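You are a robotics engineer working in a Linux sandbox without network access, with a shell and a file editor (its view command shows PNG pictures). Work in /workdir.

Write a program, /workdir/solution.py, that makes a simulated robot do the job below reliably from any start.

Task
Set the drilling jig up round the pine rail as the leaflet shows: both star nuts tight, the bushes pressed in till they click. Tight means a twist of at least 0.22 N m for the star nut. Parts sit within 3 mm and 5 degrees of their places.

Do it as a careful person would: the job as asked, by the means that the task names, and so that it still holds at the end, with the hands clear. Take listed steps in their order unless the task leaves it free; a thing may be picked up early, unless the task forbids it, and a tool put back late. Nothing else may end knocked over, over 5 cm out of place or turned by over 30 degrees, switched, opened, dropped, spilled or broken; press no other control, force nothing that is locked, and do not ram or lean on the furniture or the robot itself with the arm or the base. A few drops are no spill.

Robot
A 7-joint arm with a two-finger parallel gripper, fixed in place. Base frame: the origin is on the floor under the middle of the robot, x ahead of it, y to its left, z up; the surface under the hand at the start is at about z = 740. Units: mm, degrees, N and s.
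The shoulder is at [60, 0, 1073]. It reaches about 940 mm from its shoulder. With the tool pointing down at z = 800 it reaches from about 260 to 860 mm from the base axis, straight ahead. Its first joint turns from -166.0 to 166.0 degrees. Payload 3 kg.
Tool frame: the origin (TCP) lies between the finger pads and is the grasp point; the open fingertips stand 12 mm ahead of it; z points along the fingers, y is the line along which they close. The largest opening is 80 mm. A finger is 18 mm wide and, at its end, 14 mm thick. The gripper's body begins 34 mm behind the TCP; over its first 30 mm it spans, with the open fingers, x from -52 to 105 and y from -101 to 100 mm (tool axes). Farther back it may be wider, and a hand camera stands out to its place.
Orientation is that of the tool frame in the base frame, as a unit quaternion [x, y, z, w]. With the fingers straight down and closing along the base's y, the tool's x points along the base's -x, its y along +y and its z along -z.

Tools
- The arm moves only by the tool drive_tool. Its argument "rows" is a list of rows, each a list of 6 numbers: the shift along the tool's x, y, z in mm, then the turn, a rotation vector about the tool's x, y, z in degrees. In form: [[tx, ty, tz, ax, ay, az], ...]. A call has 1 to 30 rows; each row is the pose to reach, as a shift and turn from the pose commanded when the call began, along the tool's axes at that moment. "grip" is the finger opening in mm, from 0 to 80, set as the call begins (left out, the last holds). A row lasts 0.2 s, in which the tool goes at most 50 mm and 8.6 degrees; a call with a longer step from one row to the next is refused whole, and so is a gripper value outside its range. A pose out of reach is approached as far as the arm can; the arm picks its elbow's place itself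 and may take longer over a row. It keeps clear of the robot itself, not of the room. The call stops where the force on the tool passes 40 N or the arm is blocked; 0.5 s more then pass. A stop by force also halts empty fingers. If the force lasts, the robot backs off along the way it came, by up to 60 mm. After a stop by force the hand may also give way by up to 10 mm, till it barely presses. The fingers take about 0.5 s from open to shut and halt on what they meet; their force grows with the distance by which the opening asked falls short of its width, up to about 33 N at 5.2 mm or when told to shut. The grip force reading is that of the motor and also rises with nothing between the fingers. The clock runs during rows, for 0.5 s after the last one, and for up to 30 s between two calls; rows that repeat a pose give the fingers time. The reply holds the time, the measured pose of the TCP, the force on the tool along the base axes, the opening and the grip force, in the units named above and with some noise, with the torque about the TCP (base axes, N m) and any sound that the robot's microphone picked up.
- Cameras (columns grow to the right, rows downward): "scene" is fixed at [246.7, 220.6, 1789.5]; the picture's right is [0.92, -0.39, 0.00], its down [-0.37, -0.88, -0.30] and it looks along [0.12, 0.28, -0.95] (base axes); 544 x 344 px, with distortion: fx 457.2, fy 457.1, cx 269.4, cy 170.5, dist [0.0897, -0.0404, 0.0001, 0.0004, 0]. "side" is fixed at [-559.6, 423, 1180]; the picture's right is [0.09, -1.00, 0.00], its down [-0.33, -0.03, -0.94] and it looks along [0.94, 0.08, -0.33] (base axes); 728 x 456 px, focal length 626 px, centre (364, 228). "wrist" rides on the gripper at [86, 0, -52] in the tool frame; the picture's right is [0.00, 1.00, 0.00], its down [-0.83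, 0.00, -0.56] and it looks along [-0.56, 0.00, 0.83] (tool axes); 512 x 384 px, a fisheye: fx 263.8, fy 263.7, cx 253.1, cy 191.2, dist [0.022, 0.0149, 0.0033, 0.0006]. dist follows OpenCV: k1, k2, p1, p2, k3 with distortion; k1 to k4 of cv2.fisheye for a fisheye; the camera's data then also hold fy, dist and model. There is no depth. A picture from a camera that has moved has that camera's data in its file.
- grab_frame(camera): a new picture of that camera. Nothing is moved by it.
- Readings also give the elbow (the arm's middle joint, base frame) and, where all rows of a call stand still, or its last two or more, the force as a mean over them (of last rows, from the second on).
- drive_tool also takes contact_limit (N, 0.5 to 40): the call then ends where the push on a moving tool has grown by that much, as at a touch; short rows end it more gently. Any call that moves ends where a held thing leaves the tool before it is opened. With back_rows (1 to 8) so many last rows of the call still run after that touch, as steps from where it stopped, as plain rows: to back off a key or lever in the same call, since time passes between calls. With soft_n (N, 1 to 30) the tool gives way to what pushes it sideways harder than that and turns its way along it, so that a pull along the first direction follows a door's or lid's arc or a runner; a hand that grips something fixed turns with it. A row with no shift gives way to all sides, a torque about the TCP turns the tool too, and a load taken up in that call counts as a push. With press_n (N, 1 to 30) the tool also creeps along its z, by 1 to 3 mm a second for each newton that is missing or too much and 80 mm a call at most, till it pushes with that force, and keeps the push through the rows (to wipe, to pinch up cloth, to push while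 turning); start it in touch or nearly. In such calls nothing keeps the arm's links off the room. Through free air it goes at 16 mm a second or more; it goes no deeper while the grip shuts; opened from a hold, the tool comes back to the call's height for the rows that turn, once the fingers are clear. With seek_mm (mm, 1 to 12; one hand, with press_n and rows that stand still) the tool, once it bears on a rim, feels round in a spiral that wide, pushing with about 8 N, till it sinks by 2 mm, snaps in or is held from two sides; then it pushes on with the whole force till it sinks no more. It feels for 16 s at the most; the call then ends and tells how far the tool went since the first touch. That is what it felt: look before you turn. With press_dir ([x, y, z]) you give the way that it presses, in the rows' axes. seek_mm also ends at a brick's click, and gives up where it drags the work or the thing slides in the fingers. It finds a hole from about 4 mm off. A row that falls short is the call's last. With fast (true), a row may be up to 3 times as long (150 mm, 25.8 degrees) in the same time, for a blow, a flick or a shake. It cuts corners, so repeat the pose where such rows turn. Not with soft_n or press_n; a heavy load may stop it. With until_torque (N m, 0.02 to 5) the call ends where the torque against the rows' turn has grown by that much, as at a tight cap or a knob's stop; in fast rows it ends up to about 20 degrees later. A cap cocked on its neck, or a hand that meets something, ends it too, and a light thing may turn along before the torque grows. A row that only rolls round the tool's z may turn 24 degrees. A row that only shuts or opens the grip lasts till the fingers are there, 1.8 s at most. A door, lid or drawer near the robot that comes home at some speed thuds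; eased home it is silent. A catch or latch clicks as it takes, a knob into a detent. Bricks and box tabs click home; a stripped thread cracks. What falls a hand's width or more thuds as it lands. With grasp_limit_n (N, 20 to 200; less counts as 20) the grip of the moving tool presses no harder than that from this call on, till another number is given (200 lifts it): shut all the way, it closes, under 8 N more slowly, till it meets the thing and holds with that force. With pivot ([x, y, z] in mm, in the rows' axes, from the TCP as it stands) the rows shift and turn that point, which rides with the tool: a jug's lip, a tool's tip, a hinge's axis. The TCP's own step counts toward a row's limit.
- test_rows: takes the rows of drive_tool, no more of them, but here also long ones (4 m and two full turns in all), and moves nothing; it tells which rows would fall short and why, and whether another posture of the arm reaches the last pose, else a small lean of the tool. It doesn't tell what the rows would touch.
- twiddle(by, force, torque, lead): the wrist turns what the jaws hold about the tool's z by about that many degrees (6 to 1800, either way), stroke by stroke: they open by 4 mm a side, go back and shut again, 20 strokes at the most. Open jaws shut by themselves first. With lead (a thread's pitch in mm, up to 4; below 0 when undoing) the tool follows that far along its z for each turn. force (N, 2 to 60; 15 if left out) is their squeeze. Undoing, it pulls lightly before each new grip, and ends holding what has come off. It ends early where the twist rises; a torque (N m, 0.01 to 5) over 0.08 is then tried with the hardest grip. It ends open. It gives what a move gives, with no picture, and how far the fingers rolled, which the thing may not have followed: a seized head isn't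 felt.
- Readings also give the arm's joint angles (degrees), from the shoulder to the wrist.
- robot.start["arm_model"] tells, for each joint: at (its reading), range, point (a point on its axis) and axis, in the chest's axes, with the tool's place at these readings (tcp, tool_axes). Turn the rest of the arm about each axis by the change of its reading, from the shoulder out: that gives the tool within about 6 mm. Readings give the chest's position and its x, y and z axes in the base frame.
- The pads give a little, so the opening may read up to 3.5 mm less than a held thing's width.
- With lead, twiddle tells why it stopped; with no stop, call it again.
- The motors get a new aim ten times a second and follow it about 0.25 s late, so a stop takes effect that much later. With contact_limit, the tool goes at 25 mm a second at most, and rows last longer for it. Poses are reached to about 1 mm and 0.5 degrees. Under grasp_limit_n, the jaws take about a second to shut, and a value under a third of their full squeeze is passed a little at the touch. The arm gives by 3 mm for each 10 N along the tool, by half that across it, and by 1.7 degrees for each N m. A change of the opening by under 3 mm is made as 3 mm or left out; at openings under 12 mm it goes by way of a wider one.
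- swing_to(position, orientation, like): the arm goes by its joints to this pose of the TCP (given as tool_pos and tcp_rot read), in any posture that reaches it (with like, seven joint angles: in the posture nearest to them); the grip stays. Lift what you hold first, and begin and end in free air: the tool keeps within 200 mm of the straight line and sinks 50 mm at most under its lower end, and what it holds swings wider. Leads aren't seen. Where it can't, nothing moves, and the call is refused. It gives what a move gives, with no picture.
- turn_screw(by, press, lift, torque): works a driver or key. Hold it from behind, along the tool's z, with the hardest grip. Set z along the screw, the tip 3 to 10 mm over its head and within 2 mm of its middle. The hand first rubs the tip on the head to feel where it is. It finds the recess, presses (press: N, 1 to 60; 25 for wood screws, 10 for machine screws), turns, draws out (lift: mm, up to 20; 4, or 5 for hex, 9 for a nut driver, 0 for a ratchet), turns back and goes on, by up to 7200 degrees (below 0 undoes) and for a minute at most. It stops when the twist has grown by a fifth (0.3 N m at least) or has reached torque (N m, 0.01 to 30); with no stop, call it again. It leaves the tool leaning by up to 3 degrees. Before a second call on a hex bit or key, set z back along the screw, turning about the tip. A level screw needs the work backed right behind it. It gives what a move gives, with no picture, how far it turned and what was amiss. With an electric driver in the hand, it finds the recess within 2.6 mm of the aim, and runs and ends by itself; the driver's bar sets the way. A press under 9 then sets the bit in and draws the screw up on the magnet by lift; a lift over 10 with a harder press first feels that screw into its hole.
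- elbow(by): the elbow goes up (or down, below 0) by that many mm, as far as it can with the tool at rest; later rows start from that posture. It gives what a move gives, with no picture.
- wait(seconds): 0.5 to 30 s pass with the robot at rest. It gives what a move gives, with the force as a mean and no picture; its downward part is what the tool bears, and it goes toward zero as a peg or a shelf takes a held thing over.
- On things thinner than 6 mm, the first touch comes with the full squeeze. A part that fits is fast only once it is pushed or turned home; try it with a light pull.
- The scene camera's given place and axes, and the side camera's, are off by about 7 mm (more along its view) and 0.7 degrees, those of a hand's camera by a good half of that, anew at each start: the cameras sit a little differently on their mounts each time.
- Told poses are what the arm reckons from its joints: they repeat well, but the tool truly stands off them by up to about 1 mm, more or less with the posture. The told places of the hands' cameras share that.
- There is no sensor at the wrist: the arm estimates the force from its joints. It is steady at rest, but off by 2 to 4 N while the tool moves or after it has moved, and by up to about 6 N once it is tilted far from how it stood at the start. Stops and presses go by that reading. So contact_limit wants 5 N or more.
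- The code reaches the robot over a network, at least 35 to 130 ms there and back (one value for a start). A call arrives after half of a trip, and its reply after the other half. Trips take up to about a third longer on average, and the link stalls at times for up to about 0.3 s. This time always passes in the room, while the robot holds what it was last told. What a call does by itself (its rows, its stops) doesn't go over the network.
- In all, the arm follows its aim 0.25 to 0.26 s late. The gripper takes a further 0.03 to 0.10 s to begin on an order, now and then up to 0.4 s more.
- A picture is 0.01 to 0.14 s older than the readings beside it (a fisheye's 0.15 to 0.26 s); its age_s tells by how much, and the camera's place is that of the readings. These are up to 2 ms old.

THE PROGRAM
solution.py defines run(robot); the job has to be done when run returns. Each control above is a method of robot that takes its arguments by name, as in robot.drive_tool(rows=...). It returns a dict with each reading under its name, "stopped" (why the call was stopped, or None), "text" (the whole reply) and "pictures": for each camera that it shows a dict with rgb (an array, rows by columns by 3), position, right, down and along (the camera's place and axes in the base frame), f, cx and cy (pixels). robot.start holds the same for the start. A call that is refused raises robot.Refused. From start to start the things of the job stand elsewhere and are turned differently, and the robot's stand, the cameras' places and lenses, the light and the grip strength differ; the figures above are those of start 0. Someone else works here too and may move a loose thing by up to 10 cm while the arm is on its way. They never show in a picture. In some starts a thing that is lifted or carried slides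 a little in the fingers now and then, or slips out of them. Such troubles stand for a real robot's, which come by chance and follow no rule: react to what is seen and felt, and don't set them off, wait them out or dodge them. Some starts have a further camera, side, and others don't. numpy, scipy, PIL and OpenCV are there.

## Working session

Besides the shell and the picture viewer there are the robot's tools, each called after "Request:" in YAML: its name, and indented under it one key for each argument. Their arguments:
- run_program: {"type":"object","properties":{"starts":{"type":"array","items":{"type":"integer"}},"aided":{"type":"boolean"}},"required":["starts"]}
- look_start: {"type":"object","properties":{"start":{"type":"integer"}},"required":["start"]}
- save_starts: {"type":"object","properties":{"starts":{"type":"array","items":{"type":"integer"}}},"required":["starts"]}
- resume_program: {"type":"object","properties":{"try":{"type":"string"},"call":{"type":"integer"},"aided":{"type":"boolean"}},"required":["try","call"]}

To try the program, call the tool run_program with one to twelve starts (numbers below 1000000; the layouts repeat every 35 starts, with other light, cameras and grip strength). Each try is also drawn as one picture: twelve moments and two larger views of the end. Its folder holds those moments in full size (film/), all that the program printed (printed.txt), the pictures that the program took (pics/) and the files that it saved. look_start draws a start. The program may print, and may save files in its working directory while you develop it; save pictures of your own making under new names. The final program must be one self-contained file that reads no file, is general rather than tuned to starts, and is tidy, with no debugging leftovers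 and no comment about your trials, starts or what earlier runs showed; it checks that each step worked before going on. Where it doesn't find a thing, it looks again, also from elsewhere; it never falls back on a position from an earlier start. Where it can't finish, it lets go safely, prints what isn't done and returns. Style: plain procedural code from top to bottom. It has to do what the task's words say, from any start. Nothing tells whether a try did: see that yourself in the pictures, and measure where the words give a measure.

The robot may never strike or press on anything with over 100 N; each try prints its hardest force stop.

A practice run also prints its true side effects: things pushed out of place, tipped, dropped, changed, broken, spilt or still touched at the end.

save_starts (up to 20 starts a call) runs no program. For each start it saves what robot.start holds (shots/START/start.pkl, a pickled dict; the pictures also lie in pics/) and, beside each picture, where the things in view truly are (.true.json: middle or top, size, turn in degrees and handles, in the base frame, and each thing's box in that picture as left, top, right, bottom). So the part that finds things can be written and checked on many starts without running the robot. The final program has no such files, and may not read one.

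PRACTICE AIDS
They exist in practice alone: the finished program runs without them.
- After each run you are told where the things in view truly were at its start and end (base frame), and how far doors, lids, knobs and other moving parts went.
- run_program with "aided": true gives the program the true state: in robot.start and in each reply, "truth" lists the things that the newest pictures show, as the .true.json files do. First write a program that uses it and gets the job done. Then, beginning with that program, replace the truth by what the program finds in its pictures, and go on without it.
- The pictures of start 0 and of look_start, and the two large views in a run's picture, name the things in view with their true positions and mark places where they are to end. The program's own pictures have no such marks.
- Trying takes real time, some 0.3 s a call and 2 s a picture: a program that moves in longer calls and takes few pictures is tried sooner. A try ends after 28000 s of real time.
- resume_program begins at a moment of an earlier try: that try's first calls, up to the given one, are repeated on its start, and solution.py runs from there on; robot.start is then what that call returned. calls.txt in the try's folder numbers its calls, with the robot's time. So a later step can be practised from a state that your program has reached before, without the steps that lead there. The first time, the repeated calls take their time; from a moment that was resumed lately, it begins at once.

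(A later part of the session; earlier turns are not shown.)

```bash
cd /workdir && cat src/d_cam.py src/e_move.py
```

```text
# ---------------------------------------------------------------- the hand camera

def told_camera(picture):
    out = np.eye(4)
    out[:3, :3] = Rotation.from_matrix(np.c_[picture['right'], picture['down'], picture['along']]).as_matrix()
    out[:3, 3] = picture['position']
    return out


def bend(lens, angle):
    k, square = lens['dist'], angle * angle
    return angle * (1 + square * (k[0] + square * (k[1] + square * (k[2] + square * k[3]))))


def project(lens, points):
    """Pixels of points given in the camera's frame."""
    aside = np.hypot(points[..., 0], points[..., 1]) + 1e-9
    scale = bend(lens, np.minimum(np.arctan2(aside, points[..., 2]), 1.6)) / aside
    return np.stack([lens['cx'] + lens['f'] * scale * points[..., 0],
                     lens['cy'] + lens['fy'] * scale * points[..., 1]], -1)


def pixel_rays(lens, shape):
    """The unit ray of every pixel, in the camera's frame."""
    x, y = np.meshgrid((np.arange(shape[1]) - lens['cx']) / lens['f'], (np.arange(shape[0]) - lens['cy']) / lens['fy'])
    bent = np.hypot(x, y) + 1e-9
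    angles = np.linspace(0, 1.6, 800)
    angle = np.interp(bent, bend(lens, angles), angles)
    return np.stack([x / bent * np.sin(angle), y / bent * np.sin(angle), np.cos(angle)], -1)


def sample(image, pixels, how=cv2.INTER_LINEAR):
    """The image's values at any array of pixels."""
    flat = pixels.reshape(-1, 2).astype(np.float32)
    count = len(flat)
    flat = np.vstack([flat, np.zeros((1000 - count % 1000, 2), np.float32)]).reshape(-1, 1000, 2)
    values = cv2.remap(image, flat, None, how, borderMode=cv2.BORDER_REPLICATE)
    return values.reshape((-1,) + image.shape[2:])[:count].reshape(pixels.shape[:-1] + image.shape[2:])


def finger_shape(opening):
    """The fingers and the underside of the hand, in the tool's frame, as they hide things."""
    shape = [slab(0, 0, 34, 197, -70, -33)]
    for side in (-1, 1):
        shape += [slab(0, side * (opening / 2 + 7), 19, 15, -12, 12.5),
                  slab(0, side * (opening / 2 + 15), 21, 16, -19, -9),
                  slab(0, side * (opening / 2 + 20), 23, 27, -34, -17)]
    return shape


def camera_of(world, view):
    return view['tool'] @ world['mount']


def in_frame(view, pixels, border):
    rows, columns = view['image'].shape[:2]
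    return ((pixels[..., 0] > border) & (pixels[..., 0] < columns - 1 - border) & (pixels[..., 1] > border)
            & (pixels[..., 1] < rows - 1 - border)
            & (np.hypot(pixels[..., 0] - columns / 2, pixels[..., 1] - rows / 2) < 0.585 * columns))


def hand_cover(view):
    return [(finger_shape(view['opening']), view['tool'])]


def seen_edges(world, view, shape, frame, covers, step):
    """The edge points of a shape that show in a view: places in its frame, pixels, outward normals, outline flags."""
    camera = camera_of(world, view)
    eye = camera[:3, 3]
    local = inverse(camera) @ frame
    points, tangents, outward, outline = shape_edges(shape, carry(inverse(frame), eye), step)
    pixels = project(world['lens'], carry(local, points))
    along = unit(project(world['lens'], carry(local, points + 0.1 * tangents)) - pixels)
    normals = np.c_[along[:, 1], -along[:, 0]]
    out = project(world['lens'], carry(local, points + 0.1 * outward)) - pixels
    normals *= np.where(np.sum(normals * out, 1) < 0, -1, 1)[:, None]
    placed = carry(frame, points)
    keep = in_frame(view, pixels, 5) & (entry(shape, frame, eye, placed, -0.4) > 0.99)
    for cover, cover_frame in covers:
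        keep &= entry(cover, cover_frame, eye, placed, 0.6) > 1
    return points[keep], pixels[keep], normals[keep], outline[keep]


def find_edges(image, pixels, normals, reach):
    """Along each normal, the distance in pixels to the likeliest edge, and that edge's contrast."""
    steps = np.arange(-reach - 1, reach + 1.01, 0.5)
    along = np.c_[-normals[:, 1], normals[:, 0]]
    line = pixels[:, None] + steps[None, :, None] * normals[:, None]
    profile = sum(sample(image, line + k * along[:, None], cv2.INTER_CUBIC) for k in (-1, 0, 1)) / 3
    change = profile[:, 2:] - profile[:, :-2]
    grey = change.mean(2, keepdims=True)
    slope = np.sqrt(3 * grey[..., 0] ** 2 + 4 * np.sum((change - grey) ** 2, 2))
    steps = steps[1:-1]
    peak = (slope[:, 1:-1] >= slope[:, :-2]) & (slope[:, 1:-1] >= slope[:, 2:])
    score = peak * np.sqrt(slope[:, 1:-1]) * np.exp(-0.5 * (steps[1:-1] / (0.8 * reach)) ** 2)
    best, row = score.argmax(1) + 1, np.arange(len(pixels))
    a, b, c = slope[row, best - 1], slope[row, best], slope[row, best + 1]
    return steps[best] + np.clip(0.25 * (a - c) / (a - 2 * b + c - 1e-9), -0.5, 0.5), b * (score.max(1) > 0)


def fit_edges(world, sights, spread, reaches, step=1.5):
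    """Finds the numbers that lay shapes' edges on the pictures' edges.

    A sight is a view, a shape, a function from the numbers to the shape's pose, and the shapes that may hide it.
    The numbers start at zero and are expected within their spread. Returns them, the share of the outline
    that met an edge, and the count of edge points in sight.
    """
    spread = np.array(spread, float)
    numbers = np.zeros(len(spread))
    share, count = 0.0, 0
    for reach in reaches:
        met, rows = [], []
        for view, shape, placing, covers in sights:
            frame = placing(numbers)
            points, pixels, normals, outline = seen_edges(world, view, shape, frame, covers, step)
            if len(points) < 6:
                continue
            offset, contrast = find_edges(view['image'], pixels, normals, reach)
            back = inverse(camera_of(world, view))
            slopes = np.zeros((len(points), len(spread)))
            for k, nudge in enumerate(0.01 * np.eye(len(spread))):
                moved = project(world['lens'], carry(back @ placing(numbers + nudge), points))
                slopes[:, k] = np.sum((moved - pixels) * normals, 1) / 0.01
            trust = np.clip(contrast / view['grain'] / 4 - 0.5, 0, 1) * np.where(outline, 1, 0.6)
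            rows.append((slopes, offset, trust))
            met.append(((np.abs(offset) < 1.2) & (contrast > 2.5 * view['grain']))[outline])
        if not rows:
            return numbers, 0.0, 0
        slopes, offset, trust = (np.concatenate(column) for column in zip(*rows))
        change = np.zeros(len(spread))
        for width in (0.6 * reach, 0.35 * reach, 0.3 * reach):
            weight = trust / (1 + ((offset - slopes @ change) / width) ** 2) ** 2 / (0.5 * reach) ** 2
            change = np.linalg.solve(np.diag(spread ** -2) + slopes.T @ (slopes * weight[:, None]),
                                     slopes.T @ (weight * offset) - numbers / spread ** 2)
        numbers = numbers + change
        met = np.concatenate(met)
        share, count = (met.mean() if len(met) else 0.0), len(offset)
    return numbers, share, count


def make_view(world, picture, opening):
    image = picture['rgb'].astype(np.float32)
    rough = np.abs(image[:, 1:] - image[:, :-1]).sum(2)
    return {'image': image, 'opening': opening, 'grain': max(0.8, 0.35 * float(np.median(rough))),
            'tool': world['origin'] @ told_camera(picture) @ inverse(world['told_mount'])}


# ---------------------------------------------------------------- the arm

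STRETCHED = 33.0  # the least bend of the elbow that is planned with


def hand_pose(stance):
    """The tool's pose for a stance: x, y, z, the camera's heading, the fingers' lean that way, and their roll."""
    return pose(stance[:3], (0, 0, stance[3])) @ pose(turn=(stance[5], 0, 0)) @ pose(turn=(0, 180 - stance[4], 0))


def stance_of(tool):
    heading, roll = bearing(tool[:3, 1]) - 90, np.degrees(np.arcsin(np.clip(tool[2, 1], -1, 1)))
    along = (pose(turn=(-roll, 0, 0)) @ pose(turn=(0, 0, -heading)) @ tool)[:3, 2]
    return np.r_[tool[:3, 3], heading, np.degrees(np.arctan2(along[0], -along[2])), roll]


def raised(stance, rise):
    return stance + np.array([0, 0, rise, 0, 0, 0])


def here(world):
    return stance_of(world['tool'])


def azimuth(world, place):
    return bearing(np.asarray(place)[:2] - world['shoulder'][:2])


def radius(world, place):
    return np.linalg.norm(np.asarray(place)[..., :2] - world['shoulder'][:2], axis=-1)


def twist(world, stance):
    """The heading counted from the arm's direction, in the turn that the last joint can make."""
    return wrap(stance[3] - azimuth(world, stance) - 45) + 45


def arm_chain(world, angles):
    """The tool's pose, and the points and axes of the joints, at these joint angles."""
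    model, frame, points, axes = world['arm'], world['chest'], [], []
    for point, axis, change in zip(model['point'], model['axis'], np.asarray(angles) - model['at']):
        points.append(carry(frame, point))
        axes.append(frame[:3, :3] @ axis)
        link = pose(turn=np.multiply(axis, change))
        link[:3, 3] = point - link[:3, :3] @ point
        frame = frame @ link
    tool = pose(model['tcp'])
    tool[:3, :3] = np.transpose(model['tool_axes'])
    return frame @ tool, np.array(points), np.array(axes)


def posture(world, stance):
    """Joint angles that reach a stance with the elbow up and room to spare, or None."""
    goal = hand_pose(stance)
    aside = np.radians(twist(world, stance))
    angles = np.array([azimuth(world, stance), 35, 0, 100, 0, 45 - stance[4] * np.cos(aside), -np.degrees(aside)])
    free = [0, 1, 3, 4, 5, 6]
    for count in range(25):
        tool, points, axes = arm_chain(world, angles)
        miss = np.r_[goal[:3, 3] - tool[:3, 3], 300 * cv2.Rodrigues(goal[:3, :3] @ tool[:3, :3].T)[0].ravel()]
        if np.linalg.norm(miss) < 0.5:
            low, high = np.transpose(world['arm']['range'])
            inside = np.all(angles > low + 5) and np.all(angles < high - 5) and abs(angles[4]) < 110
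            return angles if inside else None
        if count > 7 and angles[3] == STRETCHED:
            return None
        slopes = np.c_[np.cross(axes, tool[:3, 3] - points), 300 * axes][free].T
        step = np.degrees(np.linalg.solve(slopes.T @ slopes + 30 * np.eye(6), slopes.T @ miss))
        angles[free] += step * min(1, 20 / np.abs(step).max())
        angles[3] = max(angles[3], STRETCHED)
    return None


def note(world, reply):
    """Keeps a reply's readings."""
    tool = pose(reply['tool_pos'])
    tool[:3, :3] = Rotation.from_quat(reply['tcp_rot']).as_matrix()
    world.update(reading=reply, tool=world['origin'] @ tool, opening=reply['gripper_width'])
    world['heard'] += ' ' + str(reply.get('heard', ''))
    return reply


def drive(world, poses, **options):
    """One call of the arm through these poses of the tool."""
    back = inverse(world['tool'])
    rows = [[round(float(value), 3) for value in np.r_[(back @ goal)[:3, 3], turn_of(back @ goal)]] for goal in poses]
    return note(world, world['robot'].drive_tool(rows=rows, **options))


def stand(world, rows=2, **options):
    return drive(world, [world['tool']] * rows, **options)


def leg(world, start, end, pace):
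    """The stances on a straight line to an end, a row apart."""
    change = end - start
    change[3] = wrap(azimuth(world, end) - azimuth(world, start)) + twist(world, end) - twist(world, start)
    count = int(max(np.linalg.norm(change[:3]) / pace, np.abs(change[3:]).sum() / 7)) + 1
    return [start + change * (k + 1) / count for k in range(count)]


def glide(world, stances, pace=35, **options):
    """Moves through stances on straight lines, easing into each. Tells whether the tool got there."""
    path = [here(world)]
    for stance in stances:
        path += leg(world, path[-1], stance, pace)
        path.insert(-1, 0.7 * path[-1] + 0.3 * path[-2])
    path = path[1:] + path[-1:]
    for first in range(0, len(path), 30):
        poses = [hand_pose(stance) for stance in path[first:first + 30]]
        if drive(world, poses, **options)['stopped'] or gap(world, poses[-1]) > 20:
            return False
    return gap(world, poses[-1]) < 4


def settle(world, stance):
    """Takes out what the joints' friction has left of the way to a stance."""
    for _ in range(3):
        miss = inverse(world['tool']) @ hand_pose(stance)
        if not 0.3 < gap(world, hand_pose(stance)) < 4:
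            return
        drive(world, [world['tool'] @ pose(0.7 * miss[:3, 3], 0.7 * turn_of(miss))] * 2)


def gap(world, goal):
    """How far the tool stands from a pose, a degree counting as a millimetre."""
    miss = inverse(world['tool']) @ goal
    return max(np.linalg.norm(miss[:3, 3]), np.linalg.norm(turn_of(miss)))


def tidy_elbow(world, most=15):
    """Brings the elbow back over the line from shoulder to wrist, where it has wandered off to a side."""
    wrist = arm_chain(world, world['reading']['joint angles'])[1][5] - world['shoulder']
    elbow = carry(world['origin'], world['reading']['elbow']) - world['shoulder']
    side = unit(np.cross(wrist, [0, 0, 1]))
    if abs(np.degrees(np.arctan2(elbow @ side, elbow @ unit(np.cross(side, wrist))))) > most:
        note(world, world['robot'].elbow(by=150))


def look(world):
    """A settled picture of the hand camera."""
    picture = world['robot'].grab_frame(camera='wrist')['pictures']['wrist']
    return make_view(world, picture, world['opening'])


def rebase(world, frame, views=()):
    """Makes a pose the frame that everything is reckoned in from now on."""
    for keeper, key in [(world, 'origin'), (world, 'chest'), (world, 'tool')] + [(view, 'tool') for view in views]:
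        keeper[key] = inverse(frame) @ keeper[key]
    world['shoulder'] = carry(world['chest'], world['arm']['point'][1])


def begin(robot):
    """What the program knows of the robot and the room, filled in as it goes."""
    start = robot.start
    picture = start['pictures']['wrist']
    world = {'robot': robot, 'arm': {key: np.array(value, float) for key, value in start['arm_model'].items()},
             'origin': np.eye(4), 'chest': pose(start['chest position']), 'heard': '',
             'lens': {key: picture[key] for key in ('f', 'fy', 'cx', 'cy', 'dist')},
             'fixed': [], 'fitted': [], 'loose': [], 'held': None}
    world['chest'][:3, :3] = np.transpose(start['chest axes'])
    world['rays'] = pixel_rays(world['lens'], picture['rgb'].shape)
    note(world, start)
    world['mount'] = world['told_mount'] = inverse(world['tool']) @ told_camera(picture)
    rebase(world, pose((0, 0, TABLE_HEIGHT)))
    return world
```

```bash
cd /workdir && cat src/f_sight.py src/g_survey.py
```

```text
# ---------------------------------------------------------------- seeing what lies on the table

CORNER, EXTENT, CELL = np.array([-700, -480]), np.array([1400, 1000]), 4
GROUND = np.dstack(np.meshgrid(*[np.arange(c, c + e, CELL, dtype=float) for c, e in zip(CORNER, EXTENT)]))


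def disc(reach):
    return cv2.getStructuringElement(cv2.MORPH_ELLIPSE, (2 * reach + 1, 2 * reach + 1))


def read_map(chart, points, cell=1):
    """A map's values under these points."""
    index = np.clip((points[..., :2] - CORNER) / cell + 0.5, 0, np.array(chart.shape[::-1]) - 1).astype(int)
    return chart[index[..., 1], index[..., 0]]


def solids(world, but=None):
    """The shape, pose and colour of all that is known to stand on the table."""
    parts = [thing for thing in world['fitted'] + world['loose'] if thing is not but]
    return world['fixed'] + [(PARTS[t['kind']]['shape'], t['pose'], PARTS[t['kind']]['colour']) for t in parts]


def relief(known):
    """A map, at a millimetre a cell, of how high these solids stand."""
    heights = np.zeros(EXTENT[::-1], np.float32)
    for shape, frame, _ in known:
        for piece in shape:
            if piece.get('hole'):
                continue
            piece = dict(piece, radius=piece['radius'] + piece['lobes']) if 'lobes' in piece else piece
            points = carry(frame, shape_points([piece]))[:, :2] - CORNER
            low, high = np.clip([points.min(0) - 3, points.max(0) + 4], 0, EXTENT).astype(int)
            x, y = np.meshgrid(np.arange(low[0], high[0]), np.arange(low[1], high[1]))
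            eye = np.r_[(low + high) / 2 + CORNER, 1e6]
            tops = 1e6 * (1 - entry([piece], frame, eye, np.dstack([x + CORNER[0], y + CORNER[1], 0 * x])))
            heights[y, x] = np.maximum(heights[y, x], tops)
    return heights


def log_colours(view):
    return np.log(cv2.GaussianBlur(view['image'], (0, 0), 0.9) + 4)


def clear_pixels(world, view):
    """The pixels of a view that lie in the lens's circle and past the fingers."""
    if 'clear' not in view:
        rows, columns = view['image'].shape[:2]
        hidden = entry(finger_shape(view['opening']), np.eye(4), world['mount'][:3, 3],
                       carry(world['mount'], world['rays']), 1.0) < np.inf
        view['clear'] = in_frame(view, np.dstack(np.meshgrid(np.arange(columns), np.arange(rows))), 0) & ~hidden
    return view['clear']


def colour_masks(world, view):
    """Sorts a view's pixels by how their colour differs from the table's."""
    if 'masks' not in view:
        change = log_colours(view) - world['table']
        red, blue, light = change[..., 0] - change[..., 1], change[..., 2] - change[..., 1], change.max(2)
        cool, warm, dark = 0.89 * blue - 0.45 * red, 0.55 * red - 0.83 * blue, light < -0.9
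        masks = {'red': (red > 0.5) & (light > -1.2),
                 'yellow': (blue < -0.36) & (blue < -1.5 * red) & (light > -1.3),
                 'blue': (cool > 0.45) & (light > -1.2),
                 'black': dark & (red < 0.5) & (cool < 0.45) | (light < -1.3),
                 'wood': (warm > 0.065) & (blue > -0.36) & (red < 0.3) & ~dark,
                 'grey': (cool > 0.055) & (cool < 0.45) & ~dark,
                 'steel': (cool > 0.095) & (cool < 0.4) & ~dark,
                 'table': (cool < 0.03) & (warm < 0.06) & (np.abs(red) < 0.07) & (light > -0.6)}
        clear = clear_pixels(world, view)
        view['masks'] = {name: cv2.morphologyEx((mask & clear).astype(np.uint8), cv2.MORPH_OPEN, disc(1))
                         for name, mask in masks.items()}
    return view['masks']


def from_above(world, view, image, height=0.0):
    """An image of a view, laid out on a level at this height, and which cells of that level the view shows."""
    points = np.dstack([GROUND, np.full(GROUND.shape[:2], height)])
    pixels = project(world['lens'], carry(inverse(camera_of(world, view)), points))
    clear = sample(clear_pixels(world, view).astype(np.uint8), pixels, cv2.INTER_NEAREST) > 0
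    return sample(image, pixels, cv2.INTER_NEAREST), clear & in_frame(view, pixels, 1)


def best_rectangle(evidence, length, width, yaws):
    """Where on a map a rectangle is best filled and its surround emptiest: a score up to 1, and the pose."""
    steps = np.arange(-70, 71) * CELL
    best = (-1.0, np.eye(4))
    for yaw in yaws:
        local = np.dstack(np.meshgrid(steps, steps)) @ pose(turn=(0, 0, yaw))[:2, :2]
        beyond = (np.abs(local) - (length / 2, width / 2)).max(2)
        inside, around = beyond < 0, (beyond >= 0) & (beyond < 24)
        kernel = inside / inside.sum() - around / around.sum()
        scores = cv2.filter2D(evidence.astype(np.float32), -1, kernel / 2, borderType=cv2.BORDER_CONSTANT)
        if scores.max() > best[0]:
            best = (scores.max(), pose((*GROUND.reshape(-1, 2)[scores.argmax()], 0), (0, 0, yaw)))
    return best


def covers_of(view, known):
    return hand_cover(view) + [(shape, frame) for shape, frame, _ in known]


def patch_of(world, view, box, colour, covers):
    """Pixels on a grid over a box, a point on the ray of each, and how far along it a thing of a colour shows."""
    rows, columns = view['image'].shape[:2]
    step = 1 + int(np.sqrt(np.prod(box[1] - box[0])) / 55)
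    low, high = np.maximum(box[0], 0).astype(int), np.minimum(box[1], (columns, rows)).astype(int)
    pixels = np.s_[low[1]:max(high[1], low[1]):step, low[0]:max(high[0], low[0]):step]
    camera = camera_of(world, view)
    points = carry(camera, world['rays'][pixels])
    sight = np.where(clear_pixels(world, view)[pixels], 1e4, 0)
    for shape, frame, tint in covers:
        depth = entry(shape, frame, camera[:3, 3], points, 1.5 if tint == colour else 0)
        sight = np.where(depth < np.inf, 0, sight) if tint == colour else np.minimum(sight, depth + 3)
    return pixels, points, sight


def on_level(eye, points, height):
    """Where the lines from an eye through points meet a level."""
    return eye + (points - eye) * (height - eye[2]) / np.minimum(points[..., 2:] - eye[2], -1e-3)


def blobs(world, view, colour):
    """The patches of a colour over the table that the jig, its fitted parts and the leaflet do not explain."""
    camera = camera_of(world, view)
    for name in ('grey', 'steel') if colour == 'grey' else (colour,):
        mask = colour_masks(world, view)[name].copy()
        where = np.nonzero(mask)
        points = carry(camera, world['rays'][where])
        keep = read_map(world['top'], on_level(camera[:3, 3], points, DECK), CELL)
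        for shape, frame, tint in solids(dict(world, loose=[])):
            if tint in (colour, 'print'):
                keep[keep] = entry(shape, frame, camera[:3, 3], points[keep], 1.5) == np.inf
        mask[where] = keep
        mask = cv2.morphologyEx(mask, cv2.MORPH_OPEN, disc(1))
        for outline in cv2.findContours(mask, cv2.RETR_EXTERNAL, cv2.CHAIN_APPROX_SIMPLE)[0]:
            if cv2.contourArea(outline) > 40:
                yield cv2.drawContours(np.zeros_like(mask), [outline], 0, 1, cv2.FILLED)


def overlap(kind, frame, eye, points, sight, blob):
    """How well a part's silhouette and a blob agree, and the silhouette."""
    shown = entry(PARTS[kind]['shape'], frame, eye, points) < sight
    return (shown & blob).sum() / max((shown | blob).sum(), 1), shown


def guesses(kind, eye, points, sight, blob, heights):
    """The ways in which a part could lie and make this blob, each with its overlap."""
    for level in np.unique(np.rint(read_map(heights, on_level(eye, points[blob], 30)).tolist() + [0])):
        if level > 60:
            break
        for rest in PARTS[kind]['rests']:
            half = middle(kind, resting(kind, rest, 0, (0, 0, 0)))[2]
            spots = on_level(eye, points, level + half)[..., :2]
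            centre = spots[blob].mean(0)
            spread, axes = np.linalg.eigh(np.cov(spots[blob].T))
            if not 0.35 < 3.5 * np.sqrt(spread[1]) / SIZE[kind].max() < 2.5:
                continue
            if kind in ROUND and rest % 180 == 0:
                yaws = (0, 20, 40) if kind == 'nut' else (0,)
            else:
                yaws = bearing(axes[:, 1]) + np.arange(0, 360 if kind in HEADED else 180, 22.5)
            for yaw in yaws[:1] if SIZE[kind][0] > 100 else yaws:
                place = centre.copy()
                for _ in range(3):
                    frame = resting(kind, rest, yaw, (*place, level))
                    score, shown = overlap(kind, frame, eye, points, sight, blob)
                    if score < 0.2:
                        break
                    place += centre - spots[shown].mean(0)
                under = read_map(heights, carry(frame, POINTS[kind] * (0.8, 0.8, 1)))
                if np.any(np.abs(under - level) < 1.5) and np.mean(under > level + 1.5) < 0.25:
                    yield score, kind, frame


def part_in_sight(world, view, kind, frame, known):
    """The share of a part that lies in a view, is not hidden and does not blend with what is behind it."""
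    camera = camera_of(world, view)
    points = carry(frame, POINTS[kind])
    shown = in_frame(view, project(world['lens'], carry(inverse(camera), points)), 3)
    for shape, cover_frame, tint in known + [(*hand_cover(view)[0], None)]:
        shown &= entry(shape, cover_frame, camera[:3, 3], points, -1.0) > (1e3 if tint == PARTS[kind]['colour'] else 0.99)
    return shown.mean()


def explain(world, view, mask, kinds, known, heights):
    """The part that best explains a blob, with its pose, a score up to 1, its distance and its share in sight."""
    eye = camera_of(world, view)[:3, 3]
    left, top, wide, high = cv2.boundingRect(mask)
    box = np.array([[left, top], [left + wide, top + high]]) + np.outer(SIDES, [4 + 0.4 * max(wide, high)] * 2)
    pixels, points, sight = patch_of(world, view, box, PARTS[kinds[0]]['colour'], known)
    blob = mask[pixels] > 0
    if blob.sum() < 12:
        return None
    options = [option for kind in kinds for option in guesses(kind, eye, points, sight, blob, heights)]
    options += [(overlap(thing['kind'], thing['pose'], eye, points, sight, blob)[0] + 0.03, thing['kind'], thing['pose'])
                for thing in world['loose'] if thing['kind'] in kinds]
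    options.sort(key=lambda option: -option[0])
    upright = [option for option in options if option[2][2, 2] > 0.95][:1]
    things = []
    for score, kind, frame in options[:4] + upright:
        if score < max(0.45, options[0][0] - 0.2):
            continue
        distance = np.linalg.norm(middle(kind, frame) - eye)

        def placing(numbers):
            return nudged(kind, frame, (numbers[0], numbers[1], 0), (0, 0, numbers[2]))
        numbers, share, _ = fit_edges(world, [(view, PARTS[kind]['shape'], placing, covers_of(view, known))],
                                      [4, 4, 12], [5, 3, 2, 2], 0.8 + distance / 250)
        frame = placing(numbers)
        score = 0.55 * overlap(kind, frame, eye, points, sight, blob)[0] + 0.45 * share + 0.02 * (frame[2, 2] > 0.95)
        things.append({'kind': kind, 'pose': frame, 'score': score, 'distance': distance,
                       'shown': part_in_sight(world, view, kind, frame, known)})
    return max(things, key=lambda thing: thing['score'], default=None)


def missing(world, kind):
    return PARTS[kind]['count'] - sum(thing['kind'] == kind for thing in world['fitted'])


def place_of(thing):
    return middle(thing['kind'], thing['pose'])


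def same_part(one, other):
    return (PARTS[one['kind']]['colour'] == PARTS[other['kind']]['colour']
            and np.linalg.norm(place_of(one) - place_of(other)) < 0.7 * SIZE[one['kind']][1] + 0.2 * SIZE[one['kind']][0])


def spot(world, view):
    """The loose parts that a view shows."""
    known = solids(dict(world, loose=[]))
    heights = relief(known)
    wanted = [kind for kind in PARTS if missing(world, kind)]
    found = []
    for colour in sorted({PARTS[kind]['colour'] for kind in wanted}):
        kinds = [kind for kind in wanted if PARTS[kind]['colour'] == colour]
        found += [explain(world, view, mask, kinds, known, heights) for mask in blobs(world, view, colour)]
    found = [thing for thing in found if thing and thing['score'] > 0.62 and thing['shown'] > 0.5]
    return [thing for thing in found if thing is max((t for t in found if same_part(t, thing)), key=merit)]


def merit(thing):
    """How far a sighting can be trusted."""
    return thing['score'] + 0.2 * thing['shown'] - thing['distance'] / 2000


def colour_share(world, view, kind, frame, known):
    """How much of a part at this pose shows the part's colour, or None where little of it is in sight."""
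    camera = camera_of(world, view)
    if part_in_sight(world, view, kind, frame, [(shape, at, None) for shape, at, _ in known]) < 0.5:
        return None
    corners = project(world['lens'], carry(inverse(camera) @ frame, POINTS[kind]))
    pixels, points, sight = patch_of(world, view, np.array([corners.min(0), corners.max(0) + 1]), None, known)
    shown = entry(PARTS[kind]['shape'], frame, camera[:3, 3], points) < sight
    return colour_masks(world, view)[PARTS[kind]['colour']][pixels][shown].mean() if shown.sum() > 10 else None


def forget(world, thing):
    world['loose'] = [other for other in world['loose'] if other is not thing]


def take_in(world, view):
    """Brings the list of loose parts up to date with a view. Returns the parts that the view shows."""
    seen = []
    for new in spot(world, view):
        same = [thing for thing in world['loose'] if same_part(thing, new)]
        best = max(same + [new], key=lambda thing: merit(thing) + 0.08 * (thing is new))
        for thing in same:
            forget(world, thing)
        world['loose'].append(best)
        seen.append(best)
    for thing in world['loose']:
        if not any(thing is other for other in seen):
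            share = colour_share(world, view, thing['kind'], thing['pose'], solids(world, thing))
            if share is not None and share < (0.1 if thing['kind'] == 'sleeve' else 0.3):
                forget(world, thing)
    return seen


# ---------------------------------------------------------------- finding the jig, the leaflet and the parts

SURVEY = [(-290, -200), (-290, 30), (0, 30), (280, 30), (280, -200), (0, -200)]
CLOSE_UPS = [((0, -120, 180), 90, 0), ((-110, 0, 180), 10, 0), ((0, -20, 210), 90, -28),
             ((110, 0, 180), 170, 0), ((30, 110, 180), 250, 0)]
FINGER_PADS = [slab(0, s * 44.9, 18, 9, -5.8, 8.8) for s in SIDES]  # as they show at the widest opening
WORK_HALF_LENGTH = 510.0  # the jig's parts are laid out within this distance of its middle


def camera_stance(world, place, heading, lean):
    """The stance that puts the camera at a place."""
    stance = np.array([0, 0, 0, heading, lean, 0.0])
    stance[:3] = place - carry(hand_pose(stance), world['mount'][:3, 3])
    return stance


def look_from(world, place, heading, leans):
    """A view from high up, looking as steeply down as the arm can."""
    stances = [camera_stance(world, place, heading, lean) for lean in leans]
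    glide(world, [next((stance for stance in stances if posture(world, stance) is not None), stances[-1])], grip=80)
    tidy_elbow(world)
    return look(world)


def find_base(world):
    """Looks round the table for the jig's base, first where the room's camera aims, and reckons from it."""
    scene = carry(world['origin'], [world['robot'].start['pictures']['scene'][key] for key in ('position', 'along')])
    aim = on_level(scene[0], scene[0] + scene[1] - world['origin'][:3, 3], 0)
    first = float(np.clip(azimuth(world, aim), -100, 100))
    for direction in [d for d in first + np.array([0, -25, 25, 60, 100, -60, -100, -140, 140]) if abs(d) < 150]:
        ahead = bearing(world['chest'][:3, 0])
        now = wrap(azimuth(world, here(world)) - ahead)
        arc = np.radians(ahead + np.linspace(now, direction, 2 + int(abs(direction - now) / 40))[1:])
        glide(world, [np.r_[world['shoulder'][:2] + 430 * np.array([np.cos(a), np.sin(a)]), 340, np.degrees(a), -15, 0]
                      for a in arc], grip=80)
        tidy_elbow(world)
        rebase(world, pose((*world['shoulder'][:2], 0), (0, 0, ahead + direction - 90)) @ pose((0, 580, 0)))
        view = look(world)
        colours, shown = from_above(world, view, log_colours(view))
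        world['table'] = np.median(colours[shown & np.all(np.abs(GROUND) < (330, 200), axis=2)], axis=0)
        grey, shown = from_above(world, view, colour_masks(world, view)['grey'], DECK)
        score, frame = best_rectangle(shown * (2.0 * grey - 1), 300, 130, range(-88, 90, 3))
        if score > 0.65:
            rebase(world, frame)
            return True
    return False


def calibrate(world, far, near):
    """Fits the base's pose and the camera's mount to views from all round. Tells how well they then agree."""
    share = 0.0
    for views, shape, play, reaches in ((far, BASE[:1], 0.01, [14, 10, 7, 5, 3]), (far + near, BASE[:1], 1, [12, 8, 5, 3, 2]),
                                        (near, BASE, 1, [3, 2, 2, 2])):
        def seen_shift(numbers, view):
            camera = camera_of(world, view)
            return camera @ inverse(pose(numbers[:3], numbers[3:6])) @ inverse(camera)
        sights = [(view, shape, lambda n, view=view: seen_shift(n, view) @ pose(n[6:9], (0, 0, n[9])), hand_cover(view))
                  for view in views]
        if shape is BASE:
            sights += [(view, FINGER_PADS, lambda n, view=view: seen_shift(n, view) @ view['tool'], []) for view in views]
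        spread = np.r_[play * np.array([4, 4, 4, 0.5, 0.5, 0.5]), 8, 8, 1, 2]
        numbers, share, _ = fit_edges(world, sights, spread, reaches, 2 if shape is BASE else 4)
        world['mount'] = world['mount'] @ pose(numbers[:3], numbers[3:6])
        rebase(world, pose(numbers[6:9], (0, 0, numbers[9])), far + near)
    return share


def chart_table(world, views):
    """Takes the table's colour, and maps where it is bare and where the jig's parts may lie."""
    around = np.all(np.abs(GROUND - (0, -50)) < (400, 220), axis=2) & np.any(np.abs(GROUND - (0, 40)) > (200, 140), axis=2)
    layers = [from_above(world, view, log_colours(view)) for view in views]
    world['table'] = np.median(np.vstack([colours[shown & around] for colours, shown in layers]), axis=0)
    bare = np.zeros(GROUND.shape[:2], np.uint8)
    for view in views:
        mask, shown = from_above(world, view, cv2.erode(colour_masks(world, view)['table'], disc(1)))
        bare |= mask & shown
    world['bare'] = cv2.morphologyEx(bare, cv2.MORPH_CLOSE, disc(1))
    outlines = cv2.findContours(cv2.morphologyEx(world['bare'], cv2.MORPH_OPEN, disc(5)), cv2.RETR_EXTERNAL,
                                cv2.CHAIN_APPROX_SIMPLE)[0]
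    top = cv2.fillConvexPoly(np.zeros_like(bare), cv2.convexHull(max(outlines, key=cv2.contourArea)), 1) > 0
    world['top'] = top & ((np.abs(GROUND[..., 0]) < WORK_HALF_LENGTH) | (cv2.erode(world['bare'], disc(2)) > 0))


def find_leaflet(world, views):
    """The leaflet's pose, from the table that it hides and the edges of its paper."""
    foot = best_rectangle((1 - 2.0 * world['bare']) * (GROUND[..., 1] > 160), LEAFLET_WIDTH, 80, range(-24, 25, 2))[1]
    papers = []
    for view in views:
        change = log_colours(view) - world['table']
        cool = np.clip(change @ [-0.45, -0.44, 0.89], -0.01, 0.08)
        papers.append(dict(view, image=np.dstack([600 * cool] * 3).astype(np.float32), grain=3))
    fits = []
    for aside in (0, -24, 24):
        def placing(numbers):
            return foot @ pose((aside + numbers[0], numbers[1] - 38, 0), (0, 0, numbers[2])) @ pose(turn=(-LEAFLET_LEAN, 0, 0))
        numbers, share, _ = fit_edges(world, [(view, LEAFLET_FACE, placing, hand_cover(view)) for view in papers],
                                      [15, 8, 3], [12, 8, 5, 3, 2, 2], 5)
        fits.append((share, placing(numbers)))
    return max(fits, key=lambda fit: fit[0])[1]


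def survey(world):
    """Views of the whole table round the jig."""
    glide(world, [np.r_[here(world)[:2], max(here(world)[2], 250), here(world)[3:]]])
    return [look_from(world, (x, y, 330), 90, (-22, -12, 0, 10)) for x, y in SURVEY]


def take_stock(world):
    """Measures the jig, the camera's mount, the leaflet and the loose parts. Tells whether that worked."""
    if not find_base(world):
        return False
    far = survey(world)
    near = [look_from(world, place, heading, (lean, 0)) for place, heading, lean in CLOSE_UPS]
    if calibrate(world, far, near) < 0.6:
        return False
    chart_table(world, far)
    world['fixed'] = [(BASE + TABS, np.eye(4), 'grey'), (RACKS, np.eye(4), 'table'),
                      (LEAFLET, find_leaflet(world, far), 'print')]
    for view in far + near:
        take_in(world, view)
    return True
```

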